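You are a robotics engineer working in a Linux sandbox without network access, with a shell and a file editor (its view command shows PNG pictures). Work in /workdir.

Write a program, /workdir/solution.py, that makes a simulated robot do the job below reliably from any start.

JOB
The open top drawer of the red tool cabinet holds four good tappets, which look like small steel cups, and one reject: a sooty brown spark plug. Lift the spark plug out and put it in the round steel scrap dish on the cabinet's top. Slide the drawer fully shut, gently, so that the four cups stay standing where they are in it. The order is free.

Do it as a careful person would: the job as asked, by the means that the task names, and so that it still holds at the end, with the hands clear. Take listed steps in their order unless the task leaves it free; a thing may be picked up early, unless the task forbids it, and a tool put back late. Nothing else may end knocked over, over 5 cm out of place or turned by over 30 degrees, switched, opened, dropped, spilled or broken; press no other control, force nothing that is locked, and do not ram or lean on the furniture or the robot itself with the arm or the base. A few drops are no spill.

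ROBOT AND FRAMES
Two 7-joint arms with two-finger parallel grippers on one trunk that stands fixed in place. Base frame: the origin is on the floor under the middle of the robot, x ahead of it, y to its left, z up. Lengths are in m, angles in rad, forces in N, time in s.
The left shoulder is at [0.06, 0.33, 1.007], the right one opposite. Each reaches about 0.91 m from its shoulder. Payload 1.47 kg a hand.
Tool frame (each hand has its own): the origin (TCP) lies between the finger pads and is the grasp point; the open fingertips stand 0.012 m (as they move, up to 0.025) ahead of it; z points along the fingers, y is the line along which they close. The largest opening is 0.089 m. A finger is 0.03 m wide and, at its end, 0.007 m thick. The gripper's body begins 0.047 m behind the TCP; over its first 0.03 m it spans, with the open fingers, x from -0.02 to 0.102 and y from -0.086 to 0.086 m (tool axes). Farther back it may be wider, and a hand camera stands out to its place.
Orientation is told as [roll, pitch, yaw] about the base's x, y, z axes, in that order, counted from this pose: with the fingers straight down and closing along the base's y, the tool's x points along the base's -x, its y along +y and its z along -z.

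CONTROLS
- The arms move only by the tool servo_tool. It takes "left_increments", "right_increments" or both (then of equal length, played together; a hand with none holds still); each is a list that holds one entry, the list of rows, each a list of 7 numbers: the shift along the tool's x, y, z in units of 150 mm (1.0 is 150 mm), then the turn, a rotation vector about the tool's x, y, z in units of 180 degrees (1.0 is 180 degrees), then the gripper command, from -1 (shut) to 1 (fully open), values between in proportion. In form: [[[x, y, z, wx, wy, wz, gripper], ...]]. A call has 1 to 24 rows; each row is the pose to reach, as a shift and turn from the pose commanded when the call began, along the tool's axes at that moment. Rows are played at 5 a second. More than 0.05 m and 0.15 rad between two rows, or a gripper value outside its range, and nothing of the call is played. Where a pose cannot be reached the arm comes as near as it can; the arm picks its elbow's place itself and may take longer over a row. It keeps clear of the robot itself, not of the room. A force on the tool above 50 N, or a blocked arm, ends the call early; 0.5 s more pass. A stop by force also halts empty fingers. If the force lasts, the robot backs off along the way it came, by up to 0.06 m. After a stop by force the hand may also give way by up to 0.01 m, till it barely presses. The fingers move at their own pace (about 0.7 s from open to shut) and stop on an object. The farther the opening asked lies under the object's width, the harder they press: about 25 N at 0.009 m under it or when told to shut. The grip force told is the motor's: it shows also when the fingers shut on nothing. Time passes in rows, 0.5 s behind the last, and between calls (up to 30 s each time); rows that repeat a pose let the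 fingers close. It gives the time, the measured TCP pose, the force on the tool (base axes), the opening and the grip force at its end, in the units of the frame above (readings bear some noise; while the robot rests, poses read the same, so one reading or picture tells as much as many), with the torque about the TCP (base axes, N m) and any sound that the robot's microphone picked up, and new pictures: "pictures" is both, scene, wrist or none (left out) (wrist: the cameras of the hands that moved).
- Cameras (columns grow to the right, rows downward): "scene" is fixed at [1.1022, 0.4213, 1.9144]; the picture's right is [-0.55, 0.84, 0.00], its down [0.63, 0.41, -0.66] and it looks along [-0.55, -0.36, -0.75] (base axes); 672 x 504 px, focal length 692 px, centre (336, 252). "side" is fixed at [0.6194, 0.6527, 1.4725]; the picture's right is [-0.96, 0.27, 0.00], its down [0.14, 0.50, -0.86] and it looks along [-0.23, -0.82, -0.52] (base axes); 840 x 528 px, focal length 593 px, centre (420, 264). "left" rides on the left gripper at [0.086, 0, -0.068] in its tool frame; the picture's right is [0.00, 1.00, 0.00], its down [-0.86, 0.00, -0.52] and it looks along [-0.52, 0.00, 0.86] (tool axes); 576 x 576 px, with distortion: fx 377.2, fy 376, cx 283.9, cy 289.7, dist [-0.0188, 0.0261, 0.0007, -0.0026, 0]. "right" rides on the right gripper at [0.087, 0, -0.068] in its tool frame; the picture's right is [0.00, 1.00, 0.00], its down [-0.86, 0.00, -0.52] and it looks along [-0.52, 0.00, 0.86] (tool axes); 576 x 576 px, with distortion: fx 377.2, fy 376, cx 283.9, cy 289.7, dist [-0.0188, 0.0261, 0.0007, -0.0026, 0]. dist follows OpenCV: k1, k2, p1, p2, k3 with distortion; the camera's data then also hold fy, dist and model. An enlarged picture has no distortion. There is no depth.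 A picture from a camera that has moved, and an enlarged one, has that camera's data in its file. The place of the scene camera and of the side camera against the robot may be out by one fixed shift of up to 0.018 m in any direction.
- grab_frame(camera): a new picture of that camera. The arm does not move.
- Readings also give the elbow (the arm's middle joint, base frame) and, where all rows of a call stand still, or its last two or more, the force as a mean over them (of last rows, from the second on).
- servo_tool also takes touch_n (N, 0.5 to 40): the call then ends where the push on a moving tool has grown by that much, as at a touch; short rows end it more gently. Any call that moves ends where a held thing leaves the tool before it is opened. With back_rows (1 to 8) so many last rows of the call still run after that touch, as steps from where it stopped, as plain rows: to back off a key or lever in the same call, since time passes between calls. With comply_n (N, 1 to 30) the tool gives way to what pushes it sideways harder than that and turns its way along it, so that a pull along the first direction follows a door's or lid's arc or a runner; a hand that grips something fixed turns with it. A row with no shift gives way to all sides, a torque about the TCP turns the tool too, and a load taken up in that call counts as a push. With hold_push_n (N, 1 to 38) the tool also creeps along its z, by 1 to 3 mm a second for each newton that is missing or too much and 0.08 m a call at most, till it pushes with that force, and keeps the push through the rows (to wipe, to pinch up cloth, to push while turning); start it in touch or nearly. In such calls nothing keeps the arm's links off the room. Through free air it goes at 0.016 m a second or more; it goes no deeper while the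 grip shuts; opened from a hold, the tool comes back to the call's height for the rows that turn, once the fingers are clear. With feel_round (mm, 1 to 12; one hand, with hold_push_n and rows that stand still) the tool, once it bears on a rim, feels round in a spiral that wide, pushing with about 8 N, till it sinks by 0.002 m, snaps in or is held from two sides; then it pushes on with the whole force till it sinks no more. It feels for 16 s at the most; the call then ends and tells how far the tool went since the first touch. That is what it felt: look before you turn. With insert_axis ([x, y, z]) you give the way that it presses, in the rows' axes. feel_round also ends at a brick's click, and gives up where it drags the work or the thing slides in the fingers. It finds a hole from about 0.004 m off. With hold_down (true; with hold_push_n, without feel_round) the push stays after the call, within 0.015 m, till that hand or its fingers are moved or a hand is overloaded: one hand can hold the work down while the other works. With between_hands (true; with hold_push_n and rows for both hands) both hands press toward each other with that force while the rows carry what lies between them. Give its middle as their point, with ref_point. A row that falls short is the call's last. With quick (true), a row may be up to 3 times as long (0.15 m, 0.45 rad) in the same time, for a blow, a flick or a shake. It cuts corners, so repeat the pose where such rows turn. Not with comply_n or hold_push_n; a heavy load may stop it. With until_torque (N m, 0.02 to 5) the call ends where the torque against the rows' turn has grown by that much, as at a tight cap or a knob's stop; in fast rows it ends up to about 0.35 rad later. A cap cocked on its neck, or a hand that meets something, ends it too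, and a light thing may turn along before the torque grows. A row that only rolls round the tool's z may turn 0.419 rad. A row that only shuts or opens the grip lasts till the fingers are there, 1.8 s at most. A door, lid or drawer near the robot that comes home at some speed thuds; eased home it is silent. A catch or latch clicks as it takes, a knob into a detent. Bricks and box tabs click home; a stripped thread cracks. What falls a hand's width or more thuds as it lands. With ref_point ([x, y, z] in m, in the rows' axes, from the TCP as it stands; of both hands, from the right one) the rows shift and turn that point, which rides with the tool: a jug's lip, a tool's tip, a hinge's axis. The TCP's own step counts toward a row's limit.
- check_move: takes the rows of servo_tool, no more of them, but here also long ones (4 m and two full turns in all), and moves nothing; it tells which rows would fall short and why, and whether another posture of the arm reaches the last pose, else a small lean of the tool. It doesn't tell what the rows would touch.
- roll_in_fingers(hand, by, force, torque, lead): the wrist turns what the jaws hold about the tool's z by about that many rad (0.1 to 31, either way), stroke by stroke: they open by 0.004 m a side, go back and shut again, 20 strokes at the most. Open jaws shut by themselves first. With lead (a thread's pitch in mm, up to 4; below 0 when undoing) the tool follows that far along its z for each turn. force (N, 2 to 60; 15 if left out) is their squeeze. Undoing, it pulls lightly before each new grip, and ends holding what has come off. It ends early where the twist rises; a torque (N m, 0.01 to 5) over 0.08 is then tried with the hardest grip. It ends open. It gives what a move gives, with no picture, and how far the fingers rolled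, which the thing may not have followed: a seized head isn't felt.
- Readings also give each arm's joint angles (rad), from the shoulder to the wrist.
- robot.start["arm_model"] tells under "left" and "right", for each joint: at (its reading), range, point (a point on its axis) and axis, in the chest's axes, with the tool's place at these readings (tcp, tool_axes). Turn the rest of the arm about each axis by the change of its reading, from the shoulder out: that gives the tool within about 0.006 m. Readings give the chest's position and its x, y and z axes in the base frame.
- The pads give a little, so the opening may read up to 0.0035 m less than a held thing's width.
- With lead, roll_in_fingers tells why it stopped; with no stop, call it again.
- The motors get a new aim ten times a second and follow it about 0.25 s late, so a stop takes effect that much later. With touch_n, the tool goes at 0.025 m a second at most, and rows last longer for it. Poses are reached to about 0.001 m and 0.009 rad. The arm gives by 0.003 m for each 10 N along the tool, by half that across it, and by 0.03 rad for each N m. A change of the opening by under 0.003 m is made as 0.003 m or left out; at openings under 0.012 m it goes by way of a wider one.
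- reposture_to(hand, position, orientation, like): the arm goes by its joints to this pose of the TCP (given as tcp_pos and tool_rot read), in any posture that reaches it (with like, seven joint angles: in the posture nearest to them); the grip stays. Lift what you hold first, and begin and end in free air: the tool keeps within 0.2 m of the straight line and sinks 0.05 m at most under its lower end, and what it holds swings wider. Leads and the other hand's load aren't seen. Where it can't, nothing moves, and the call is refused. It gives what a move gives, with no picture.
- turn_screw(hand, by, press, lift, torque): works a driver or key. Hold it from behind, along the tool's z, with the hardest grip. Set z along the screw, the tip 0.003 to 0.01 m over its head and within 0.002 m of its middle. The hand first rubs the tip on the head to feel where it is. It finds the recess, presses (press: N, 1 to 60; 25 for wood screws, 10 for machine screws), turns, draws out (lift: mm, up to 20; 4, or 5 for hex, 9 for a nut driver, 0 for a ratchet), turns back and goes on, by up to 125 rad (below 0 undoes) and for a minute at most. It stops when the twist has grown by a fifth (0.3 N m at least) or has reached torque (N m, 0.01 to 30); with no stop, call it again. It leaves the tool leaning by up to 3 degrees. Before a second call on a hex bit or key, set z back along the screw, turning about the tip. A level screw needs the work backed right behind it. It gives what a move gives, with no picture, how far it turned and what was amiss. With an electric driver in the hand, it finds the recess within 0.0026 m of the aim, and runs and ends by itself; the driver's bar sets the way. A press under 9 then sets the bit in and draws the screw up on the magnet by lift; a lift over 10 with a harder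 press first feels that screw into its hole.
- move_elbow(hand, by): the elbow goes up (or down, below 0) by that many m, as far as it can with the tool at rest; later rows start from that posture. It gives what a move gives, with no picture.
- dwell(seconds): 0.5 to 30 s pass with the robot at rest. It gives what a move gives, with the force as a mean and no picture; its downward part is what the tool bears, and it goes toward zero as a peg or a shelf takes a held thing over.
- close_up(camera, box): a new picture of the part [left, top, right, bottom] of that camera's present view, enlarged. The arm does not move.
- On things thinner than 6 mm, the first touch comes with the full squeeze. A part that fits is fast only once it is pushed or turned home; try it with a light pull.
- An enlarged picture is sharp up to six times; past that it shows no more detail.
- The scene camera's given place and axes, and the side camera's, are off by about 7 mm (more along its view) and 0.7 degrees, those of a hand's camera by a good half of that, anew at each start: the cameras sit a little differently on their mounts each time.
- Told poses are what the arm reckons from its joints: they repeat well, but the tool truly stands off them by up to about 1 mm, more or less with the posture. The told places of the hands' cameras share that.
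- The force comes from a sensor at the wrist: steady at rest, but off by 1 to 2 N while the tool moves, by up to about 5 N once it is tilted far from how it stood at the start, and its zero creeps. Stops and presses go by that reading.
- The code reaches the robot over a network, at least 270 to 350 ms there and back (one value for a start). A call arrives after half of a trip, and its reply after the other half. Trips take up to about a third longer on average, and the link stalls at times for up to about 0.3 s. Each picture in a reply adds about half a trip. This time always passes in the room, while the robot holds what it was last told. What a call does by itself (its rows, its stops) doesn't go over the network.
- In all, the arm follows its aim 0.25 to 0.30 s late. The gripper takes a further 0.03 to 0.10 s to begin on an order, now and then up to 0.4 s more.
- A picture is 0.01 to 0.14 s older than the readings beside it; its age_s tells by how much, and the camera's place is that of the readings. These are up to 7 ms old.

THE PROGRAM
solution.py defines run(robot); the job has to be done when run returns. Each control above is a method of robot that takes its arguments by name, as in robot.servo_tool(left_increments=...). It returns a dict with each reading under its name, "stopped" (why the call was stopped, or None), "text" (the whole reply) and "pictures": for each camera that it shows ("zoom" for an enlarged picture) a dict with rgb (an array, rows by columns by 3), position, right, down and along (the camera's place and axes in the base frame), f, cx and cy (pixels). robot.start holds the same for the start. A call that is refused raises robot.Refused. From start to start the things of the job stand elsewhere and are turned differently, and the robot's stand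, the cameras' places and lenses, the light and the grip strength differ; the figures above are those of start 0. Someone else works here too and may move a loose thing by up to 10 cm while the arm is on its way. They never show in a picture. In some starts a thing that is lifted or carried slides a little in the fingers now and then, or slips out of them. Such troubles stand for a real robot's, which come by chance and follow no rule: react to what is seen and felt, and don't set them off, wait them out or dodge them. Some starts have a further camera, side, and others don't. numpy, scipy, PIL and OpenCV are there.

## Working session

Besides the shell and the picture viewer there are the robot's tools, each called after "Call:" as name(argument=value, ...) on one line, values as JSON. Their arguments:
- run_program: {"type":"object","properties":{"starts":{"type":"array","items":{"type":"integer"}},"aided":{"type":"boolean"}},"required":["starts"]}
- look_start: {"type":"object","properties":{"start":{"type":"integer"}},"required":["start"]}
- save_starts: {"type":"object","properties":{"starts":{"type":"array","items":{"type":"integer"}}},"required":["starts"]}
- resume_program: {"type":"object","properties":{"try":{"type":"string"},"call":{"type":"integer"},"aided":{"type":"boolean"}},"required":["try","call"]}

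Start 0 reads:
t: 0.0
left_tcp_pos: [0.3282, 0.2137, 1.2419]
left_tool_rot: [0.002, -0.002, -0.002]
left_contact_force: [0.0, 0.0, 0.0]
left_ft_torque: [0.0, 0.0, 0.0]
left_gripper_width: 0.0888
left_grip_force: 0.0
left_joint angles: [0.911, -0.469, -0.295, 1.641, -0.145, 1.95, -2.55]
left_elbow: [0.0179, 0.4091, 1.291]
right_tcp_pos: [0.3121, -0.0722, 1.2814]
right_tool_rot: [-0.002, 0.0, 0.0]
right_contact_force: [0.0, 0.0, 0.0]
right_ft_torque: [0.0, 0.0, 0.0]
right_gripper_width: 0.0888
right_grip_force: 0.0
right_joint angles: [0.731, -0.129, 0.056, 1.23, 0.007, 2.04, -2.353]
right_elbow: [0.0691, -0.3181, 1.3039]
chest position: [0.0001, 0.0001, 1.007]
chest axes: [[1.0, 0.0, 0.0], [0.0, 1.0, 0.0], [0.0, 0.0, 1.0]]
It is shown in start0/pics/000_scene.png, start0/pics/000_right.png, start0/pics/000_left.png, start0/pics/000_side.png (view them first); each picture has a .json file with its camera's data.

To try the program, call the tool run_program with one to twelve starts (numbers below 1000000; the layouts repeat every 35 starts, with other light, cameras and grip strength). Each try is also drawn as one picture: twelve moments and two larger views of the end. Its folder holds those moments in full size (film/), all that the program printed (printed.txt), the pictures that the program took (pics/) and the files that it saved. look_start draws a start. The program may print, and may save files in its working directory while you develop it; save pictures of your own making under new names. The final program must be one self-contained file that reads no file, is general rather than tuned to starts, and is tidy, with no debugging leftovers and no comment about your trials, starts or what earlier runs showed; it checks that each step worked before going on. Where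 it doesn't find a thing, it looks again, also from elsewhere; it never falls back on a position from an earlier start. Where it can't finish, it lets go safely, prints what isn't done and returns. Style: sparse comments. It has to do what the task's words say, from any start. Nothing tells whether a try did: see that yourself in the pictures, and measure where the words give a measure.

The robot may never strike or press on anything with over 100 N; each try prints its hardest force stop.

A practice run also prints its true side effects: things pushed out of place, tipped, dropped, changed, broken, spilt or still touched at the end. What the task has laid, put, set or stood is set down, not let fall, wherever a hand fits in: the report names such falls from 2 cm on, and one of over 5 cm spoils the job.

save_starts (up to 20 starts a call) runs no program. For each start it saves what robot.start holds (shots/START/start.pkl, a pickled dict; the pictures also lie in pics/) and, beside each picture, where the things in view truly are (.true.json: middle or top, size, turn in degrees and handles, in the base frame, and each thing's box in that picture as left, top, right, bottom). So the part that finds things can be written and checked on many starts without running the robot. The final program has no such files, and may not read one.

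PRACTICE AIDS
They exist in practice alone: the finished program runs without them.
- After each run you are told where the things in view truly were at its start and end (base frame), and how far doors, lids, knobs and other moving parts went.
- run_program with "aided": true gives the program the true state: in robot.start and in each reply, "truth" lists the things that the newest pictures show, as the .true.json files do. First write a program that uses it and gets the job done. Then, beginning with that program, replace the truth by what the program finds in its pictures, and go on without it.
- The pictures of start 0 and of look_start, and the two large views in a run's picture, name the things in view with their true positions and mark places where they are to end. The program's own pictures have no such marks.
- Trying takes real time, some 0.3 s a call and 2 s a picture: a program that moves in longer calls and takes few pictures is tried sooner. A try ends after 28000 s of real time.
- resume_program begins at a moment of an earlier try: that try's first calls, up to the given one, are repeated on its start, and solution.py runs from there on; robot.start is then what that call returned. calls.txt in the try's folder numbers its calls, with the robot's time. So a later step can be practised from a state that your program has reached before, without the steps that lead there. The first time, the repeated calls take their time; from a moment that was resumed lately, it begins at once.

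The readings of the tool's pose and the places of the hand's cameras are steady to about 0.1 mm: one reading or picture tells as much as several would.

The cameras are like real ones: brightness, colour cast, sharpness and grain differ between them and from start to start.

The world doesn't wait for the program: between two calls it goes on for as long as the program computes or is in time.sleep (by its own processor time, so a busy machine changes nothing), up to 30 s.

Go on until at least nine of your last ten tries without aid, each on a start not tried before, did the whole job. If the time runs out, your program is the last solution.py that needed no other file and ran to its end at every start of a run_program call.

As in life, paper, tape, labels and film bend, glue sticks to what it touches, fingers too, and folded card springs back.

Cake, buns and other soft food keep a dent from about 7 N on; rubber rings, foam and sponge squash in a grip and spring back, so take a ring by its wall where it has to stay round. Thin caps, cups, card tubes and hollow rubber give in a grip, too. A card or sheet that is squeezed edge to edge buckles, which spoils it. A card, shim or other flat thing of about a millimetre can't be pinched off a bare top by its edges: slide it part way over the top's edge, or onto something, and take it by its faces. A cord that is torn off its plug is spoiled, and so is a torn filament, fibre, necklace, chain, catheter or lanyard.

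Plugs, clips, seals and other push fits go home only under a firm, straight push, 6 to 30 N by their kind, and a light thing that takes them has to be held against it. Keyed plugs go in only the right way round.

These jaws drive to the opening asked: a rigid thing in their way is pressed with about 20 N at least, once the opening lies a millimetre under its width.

```bash
cd /workdir; ls -laR . | head -50; for f in start0/pics/*.json; do echo $f; cat $f; echo; done; nproc; free -g; python3 -V
```

```text
.:
total 16
drwxr-xr-x  4 agent agent 4096 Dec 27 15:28 .
drwxr-xr-x 22 root  root  4096 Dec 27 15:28 ..
drwxr-xr-x  2 agent agent 4096 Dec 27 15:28 pics
drwxr-xr-x  3 agent agent 4096 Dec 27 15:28 start0

./pics:
total 8
drwxr-xr-x 2 agent agent 4096 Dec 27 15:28 .
drwxr-xr-x 4 agent agent 4096 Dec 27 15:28 ..

./start0:
total 12
drwxr-xr-x 3 agent agent 4096 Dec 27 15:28 .
drwxr-xr-x 4 agent agent 4096 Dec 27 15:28 ..
drwxr-xr-x 2 agent agent 4096 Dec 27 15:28 pics

./start0/pics:
total 1864
drwxr-xr-x 2 agent agent   4096 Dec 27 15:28 .
drwxr-xr-x 3 agent agent   4096 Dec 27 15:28 ..
-rw-r--r-- 1 agent agent    270 Jan  1  1970 000_left.json
-rw-r--r-- 1 agent agent 445255 Jan  1  1970 000_left.png
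-rw-r--r-- 1 agent agent    275 Jan  1  1970 000_right.json
-rw-r--r-- 1 agent agent 399419 Jan  1  1970 000_right.png
-rw-r--r-- 1 agent agent    197 Jan  1  1970 000_scene.json
-rw-r--r-- 1 agent agent 413847 Jan  1  1970 000_scene.png
-rw-r--r-- 1 agent agent    197 Jan  1  1970 000_side.json
-rw-r--r-- 1 agent agent 617666 Jan  1  1970 000_side.png
start0/pics/000_left.json
{"position": [0.2405, 0.2133, 1.3087], "right": [0.0, 1.0, 0.0023], "down": [0.8552, -0.0013, 0.5182], "along": [0.5182, 0.002, -0.8552], "f": 377.2, "cx": 283.9, "cy": 289.7, "fy": 376.0, "dist": [-0.0188, 0.0261, 0.0007, -0.0026, 0], "model": "radial", "age_s": 0.019}
start0/pics/000_right.json
{"position": [0.2242, -0.0733, 1.35], "right": [-0.0006, 1.0, -0.0012], "down": [0.8562, 0.0012, 0.5166], "along": [0.5166, -0.0007, -0.8562], "f": 377.2, "cx": 283.9, "cy": 289.7, "fy": 376.0, "dist": [-0.0188, 0.0261, 0.0007, -0.0026, 0], "model": "radial", "age_s": 0.016}
start0/pics/000_scene.json
{"position": [1.1022, 0.4213, 1.9144], "right": [-0.5485, 0.8361, 0.0], "down": [0.6255, 0.4104, -0.6636], "along": [-0.5548, -0.364, -0.7481], "f": 692.4, "cx": 336.0, "cy": 252.0, "age_s": 0.044}
start0/pics/000_side.json
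{"position": [0.6194, 0.6527, 1.4725], "right": [-0.963, 0.2696, 0.0], "down": [0.1396, 0.4989, -0.8553], "along": [-0.2306, -0.8237, -0.5181], "f": 593.1, "cx": 420.0, "cy": 264.0, "age_s": 0.019}
2
               total        used        free      shared  buff/cache   available
Mem:               3           0           3           0           0           3
Swap:              0           0           0
Python 3.13.15
```

View /workdir/start0/pics/000_scene.png

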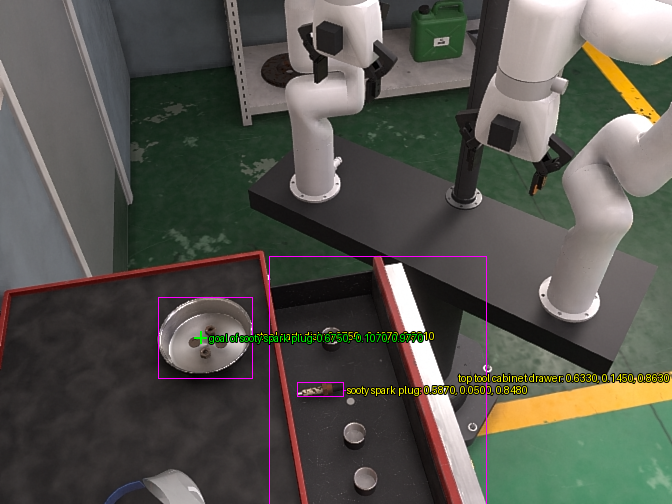

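View /workdir/start0/pics/000_right.png

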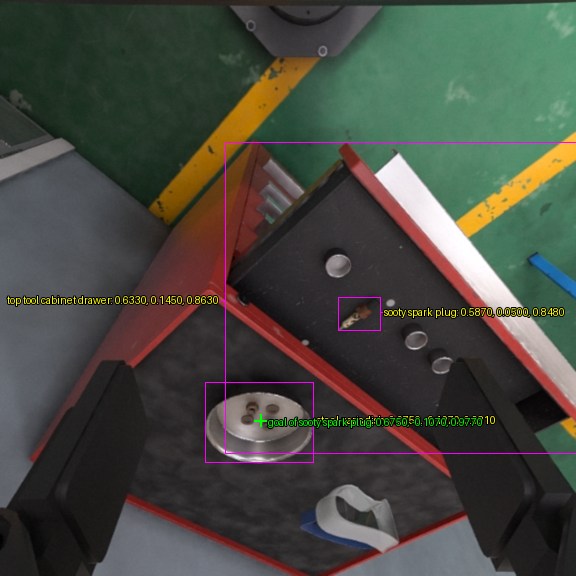

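View /workdir/start0/pics/000_left.png

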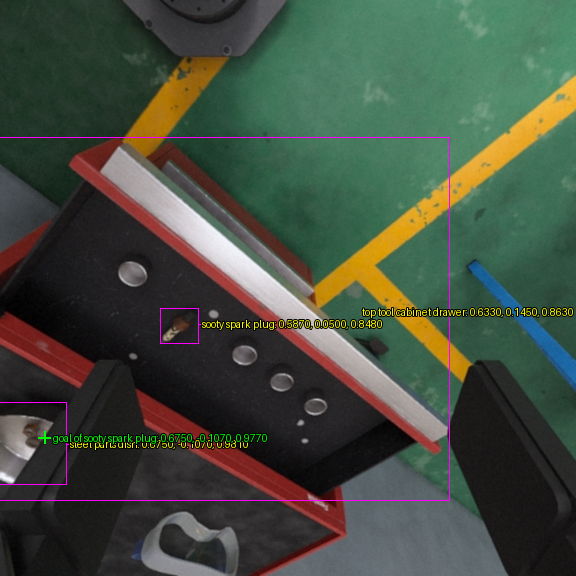

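View /workdir/start0/pics/000_side.png

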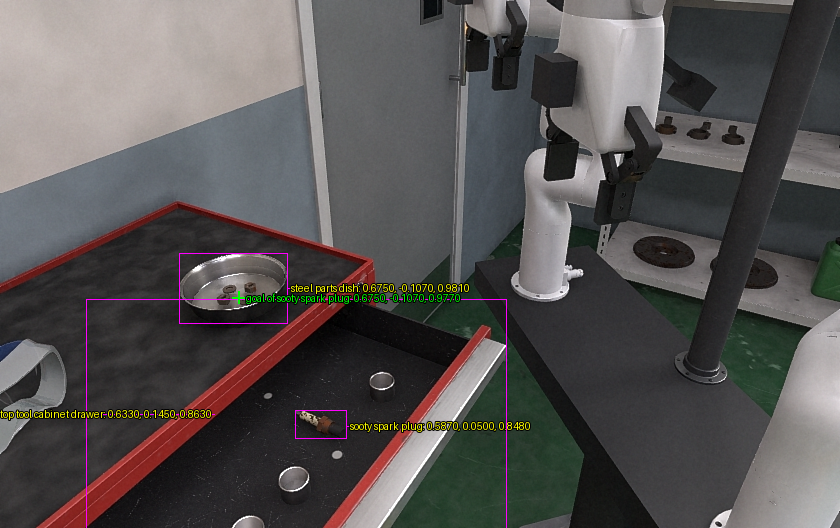

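Call:
save_starts(starts=[0,1,2,3,4,5,6,7,8,9,10,11,12,13,14,15,16,17,18,19])

```text
shots/0: start.pkl, pics/000_scene.true.json, pics/000_right.true.json, pics/000_left.true.json, pics/000_side.true.json
shots/1: start.pkl, pics/000_scene.true.json, pics/000_right.true.json, pics/000_left.true.json, pics/000_side.true.json
shots/2: start.pkl, pics/000_scene.true.json, pics/000_right.true.json, pics/000_left.true.json, pics/000_side.true.json
shots/3: start.pkl, pics/000_scene.true.json, pics/000_right.true.json, pics/000_left.true.json, pics/000_side.true.json
shots/4: start.pkl, pics/000_scene.true.json, pics/000_right.true.json, pics/000_left.true.json, pics/000_side.true.json
shots/5: start.pkl, pics/000_scene.true.json, pics/000_right.true.json, pics/000_left.true.json, pics/000_side.true.json
shots/6: start.pkl, pics/000_scene.true.json, pics/000_right.true.json, pics/000_left.true.json, pics/000_side.true.json
shots/7: start.pkl, pics/000_scene.true.json, pics/000_right.true.json, pics/000_left.true.json, pics/000_side.true.json
shots/8: start.pkl, pics/000_scene.true.json, pics/000_right.true.json, pics/000_left.true.json, pics/000_side.true.json
shots/9: start.pkl, pics/000_scene.true.json, pics/000_right.true.json, pics/000_left.true.json, pics/000_side.true.json
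shots/10: start.pkl, pics/000_scene.true.json, pics/000_right.true.json, pics/000_left.true.json, pics/000_side.true.json
shots/11: start.pkl, pics/000_scene.true.json, pics/000_right.true.json, pics/000_left.true.json, pics/000_side.true.json
shots/12: start.pkl, pics/000_scene.true.json, pics/000_right.true.json, pics/000_left.true.json, pics/000_side.true.json
shots/13: start.pkl, pics/000_scene.true.json, pics/000_right.true.json, pics/000_left.true.json, pics/000_side.true.json
shots/14: start.pkl, pics/000_scene.true.json, pics/000_right.true.json, pics/000_left.true.json, pics/000_side.true.json
shots/15: start.pkl, pics/000_scene.true.json, pics/000_right.true.json, pics/000_left.true.json, pics/000_side.true.json
shots/16: start.pkl, pics/000_scene.true.json, pics/000_right.true.json, pics/000_left.true.json, pics/000_side.true.json
shots/17: start.pkl, pics/000_scene.true.json, pics/000_right.true.json, pics/000_left.true.json, pics/000_side.true.json
shots/18: start.pkl, pics/000_scene.true.json, pics/000_right.true.json, pics/000_left.true.json, pics/000_side.true.json
shots/19: start.pkl, pics/000_scene.true.json, pics/000_right.true.json, pics/000_left.true.json, pics/000_side.true.json
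```

Call:
save_starts(starts=[20,21,22,23,24,25,26,27,28,29,30,31,32,33,34])

```text
shots/20: start.pkl, pics/000_scene.true.json, pics/000_right.true.json, pics/000_left.true.json, pics/000_side.true.json
shots/21: start.pkl, pics/000_scene.true.json, pics/000_right.true.json, pics/000_left.true.json, pics/000_side.true.json
shots/22: start.pkl, pics/000_scene.true.json, pics/000_right.true.json, pics/000_left.true.json, pics/000_side.true.json
shots/23: start.pkl, pics/000_scene.true.json, pics/000_right.true.json, pics/000_left.true.json, pics/000_side.true.json
shots/24: start.pkl, pics/000_scene.true.json, pics/000_right.true.json, pics/000_left.true.json, pics/000_side.true.json
shots/25: start.pkl, pics/000_scene.true.json, pics/000_right.true.json, pics/000_left.true.json, pics/000_side.true.json
shots/26: start.pkl, pics/000_scene.true.json, pics/000_right.true.json, pics/000_left.true.json, pics/000_side.true.json
shots/27: start.pkl, pics/000_scene.true.json, pics/000_right.true.json, pics/000_left.true.json, pics/000_side.true.json
shots/28: start.pkl, pics/000_scene.true.json, pics/000_right.true.json, pics/000_left.true.json, pics/000_side.true.json
shots/29: start.pkl, pics/000_scene.true.json, pics/000_right.true.json, pics/000_left.true.json, pics/000_side.true.json
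shots/30: start.pkl, pics/000_scene.true.json, pics/000_right.true.json, pics/000_left.true.json, pics/000_side.true.json
shots/31: start.pkl, pics/000_scene.true.json, pics/000_right.true.json, pics/000_left.true.json, pics/000_side.true.json
shots/32: start.pkl, pics/000_scene.true.json, pics/000_right.true.json, pics/000_left.true.json, pics/000_side.true.json
shots/33: start.pkl, pics/000_scene.true.json, pics/000_right.true.json, pics/000_left.true.json, pics/000_side.true.json
shots/34: start.pkl, pics/000_scene.true.json, pics/000_right.true.json, pics/000_left.true.json, pics/000_side.true.json
```

```bash
cd /workdir; ls shots/0 shots/0/pics; cat shots/0/pics/000_scene.true.json; echo; cat shots/0/pics/000_left.true.json; echo; python3 -c "
import pickle,numpy as np
s=pickle.load(open('shots/0/start.pkl','rb'))
for k,v in s.items():
    if k=='pictures':
        for c,p in v.items(): print(c,{a:(b.shape if a=='rgb' else b) for a,b in p.items()})
    else: print(k,repr(v))
"; pip list 2>/dev/null
```

```text
shots/0:
pics
start.pkl

shots/0/pics:
000_left.json
000_left.png
000_left.true.json
000_right.json
000_right.png
000_right.true.json
000_scene.json
000_scene.png
000_scene.true.json
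000_side.json
000_side.png
000_side.true.json
{"time_s": 0.0, "things": [{"name": "sooty spark plug", "centre": [0.587, 0.05, 0.848], "size": [0.024, 0.021, 0.081], "yaw": -135.0, "tilt": 90, "foot_top_z": [0.832, 0.863], "box": [297, 382, 343, 396]}, {"name": "steel parts dish", "centre": [0.675, -0.107, 0.981], "size": [0.15, 0.146, 0.042], "yaw": -152.0, "tilt": 0, "foot_top_z": [0.96, 1.002], "box": [158, 297, 252, 378]}, {"name": "top tool cabinet drawer", "centre": [0.633, 0.145, 0.863], "handles": [[0.52, 0.257, 0.912]], "moves": "slides", "axis": [-0.71, 0.71, 0.0], "now": 0.22, "shut_open": [0.0, 0.375], "box": [269, 256, 486, 504]}]}
{"time_s": 0.0, "things": [{"name": "sooty spark plug", "centre": [0.587, 0.05, 0.848], "size": [0.024, 0.021, 0.081], "yaw": -135.0, "tilt": 90, "foot_top_z": [0.832, 0.863], "box": [160, 308, 198, 343]}, {"name": "steel parts dish", "centre": [0.675, -0.107, 0.981], "size": [0.15, 0.146, 0.042], "yaw": -152.0, "tilt": 0, "foot_top_z": [0.96, 1.002], "box": [-17, 402, 66, 484]}, {"name": "top tool cabinet drawer", "centre": [0.633, 0.145, 0.863], "handles": [[0.52, 0.257, 0.912]], "moves": "slides", "axis": [-0.71, 0.71, 0.0], "now": 0.22, "shut_open": [0.0, 0.375], "box": [-10, 137, 449, 500]}]}
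stopped None
text 't: 0.0\nleft_tcp_pos: [0.3282, 0.2137, 1.2419]\nleft_tool_rot: [0.002, -0.002, -0.002]\nleft_contact_force: [0.0, 0.0, 0.0]\nleft_ft_torque: [0.0, 0.0, 0.0]\nleft_gripper_width: 0.0888\nleft_grip_force: 0.0\nleft_joint angles: [0.911, -0.469, -0.295, 1.641, -0.145, 1.95, -2.55]\nleft_elbow: [0.0179, 0.4091, 1.291]\nright_tcp_pos: [0.3121, -0.0722, 1.2814]\nright_tool_rot: [-0.002, 0.0, 0.0]\nright_contact_force: [0.0, 0.0, 0.0]\nright_ft_torque: [0.0, 0.0, 0.0]\nright_gripper_width: 0.0888\nright_grip_force: 0.0\nright_joint angles: [0.731, -0.129, 0.056, 1.23, 0.007, 2.04, -2.353]\nright_elbow: [0.0691, -0.3181, 1.3039]\nchest position: [0.0001, 0.0001, 1.007]\nchest axes: [[1.0, 0.0, 0.0], [0.0, 1.0, 0.0], [0.0, 0.0, 1.0]]'
t 0.0
left_tcp_pos [0.3282, 0.2137, 1.2419]
left_tool_rot [0.002, -0.002, -0.002]
left_contact_force [0.0, 0.0, 0.0]
left_ft_torque [0.0, 0.0, 0.0]
left_gripper_width 0.0888
left_grip_force 0.0
left_joint angles [0.911, -0.469, -0.295, 1.641, -0.145, 1.95, -2.55]
left_elbow [0.0179, 0.4091, 1.291]
right_tcp_pos [0.3121, -0.0722, 1.2814]
right_tool_rot [-0.002, 0.0, 0.0]
right_contact_force [0.0, 0.0, 0.0]
right_ft_torque [0.0, 0.0, 0.0]
right_gripper_width 0.0888
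right_grip_force 0.0
right_joint angles [0.731, -0.129, 0.056, 1.23, 0.007, 2.04, -2.353]
right_elbow [0.0691, -0.3181, 1.3039]
chest position [0.0001, 0.0001, 1.007]
chest axes [[1.0, 0.0, 0.0], [0.0, 1.0, 0.0], [0.0, 0.0, 1.0]]
scene {'position': array([1.1022, 0.4213, 1.9144]), 'right': array([-0.5485,  0.8361,  0.    ]), 'down': array([ 0.6255,  0.4104, -0.6636]), 'along': array([-0.5548, -0.364 , -0.7481]), 'f': 692.4, 'cx': 336.0, 'cy': 252.0, 'age_s': 0.044, 'rgb': (504, 672, 3)}
right {'position': array([ 0.2242, -0.0733,  1.35  ]), 'right': array([-6.0e-04,  1.0e+00, -1.2e-03]), 'down': array([0.8562, 0.0012, 0.5166]), 'along': array([ 5.166e-01, -7.000e-04, -8.562e-01]), 'f': 377.2, 'cx': 283.9, 'cy': 289.7, 'fy': 376.0, 'dist': array([-0.0188,  0.0261,  0.0007, -0.0026,  0.    ]), 'model': 'radial', 'age_s': 0.016, 'rgb': (576, 576, 3)}
left {'position': array([0.2405, 0.2133, 1.3087]), 'right': array([0.    , 1.    , 0.0023]), 'down': array([ 0.8552, -0.0013,  0.5182]), 'along': array([ 0.5182,  0.002 , -0.8552]), 'f': 377.2, 'cx': 283.9, 'cy': 289.7, 'fy': 376.0, 'dist': array([-0.0188,  0.0261,  0.0007, -0.0026,  0.    ]), 'model': 'radial', 'age_s': 0.019, 'rgb': (576, 576, 3)}
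side {'position': array([0.6194, 0.6527, 1.4725]), 'right': array([-0.963 ,  0.2696,  0.    ]), 'down': array([ 0.1396,  0.4989, -0.8553]), 'along': array([-0.2306, -0.8237, -0.5181]), 'f': 593.1, 'cx': 420.0, 'cy': 264.0, 'age_s': 0.019, 'rgb': (528, 840, 3)}
arm_model {'left': {'at': [0.91036, -0.46914, -0.29444, 1.64113, -0.14451, 1.94901, -2.54993], 'range': [[-3.05433, 3.05433], [-2.02458, 2.05949], [-3.05433, 3.05433], [-0.05236, 3.15905], [-3.05433, 3.05433], [-1.65806, 3.10669], [-3.05433, 3.05433]], 'point': [[0.06, 0.33, 0.0], [0.06, 0.33, 0.0], [-0.0213, 0.4346, 0.2613], [0.0183, 0.4086, 0.2841], [0.2648, 0.2554, 0.4817], [0.2648, 0.2554, 0.4817], [0.328, 0.2132, 0.3847]], 'axis': [[0.0, 0.0, -1.0], [0.7898, 0.6134, 0.0], [0.2773, -0.3571, -0.892], [0.597, 0.7914, -0.1312], [-0.7704, 0.52, -0.3688], [0.5585, 0.8295, 0.0027], [-0.0012, -0.0025, 1.0]], 'slides': [False, False, False, False, False, False, False], 'tcp': [0.3281, 0.2135, 0.2349], 'tool_axes': [[-1.0, 0.001, -0.0012], [0.001, 1.0, 0.0025], [0.0012, 0.0025, -1.0]]}, 'right': {'at': [0.73059, -0.1295, 0.05585, 1.23133, 0.0075, 2.04064, -2.35218], 'range': [[-3.05433, 3.05433], [-2.02458, 2.05949], [-3.05433, 3.05433], [-0.05236, 3.15905], [-3.05433, 3.05433], [-1.65806, 3.10669], [-3.05433, 3.05433]], 'point': [[0.06, -0.33, 0.0], [0.06, -0.33, 0.0], [0.0318, -0.3552, 0.2905], [0.0686, -0.3184, 0.2973], [0.2586, -0.1258, 0.5212], [0.2586, -0.1258, 0.5212], [0.3121, -0.072, 0.4241]], 'axis': [[0.0, 0.0, 1.0], [-0.6673, 0.7448, 0.0], [-0.0962, -0.0861, 0.9916], [-0.7075, 0.7067, -0.0072], [0.6282, 0.6335, 0.4518], [-0.7099, 0.7043, -0.0005], [-0.0004, -0.0011, -1.0]], 'slides': [False, False, False, False, False, False, False], 'tcp': [0.3121, -0.0721, 0.2743], 'tool_axes': [[-1.0, 0.0001, 0.0004], [0.0001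, 1.0, -0.0011], [-0.0004, -0.0011, -1.0]]}}
```

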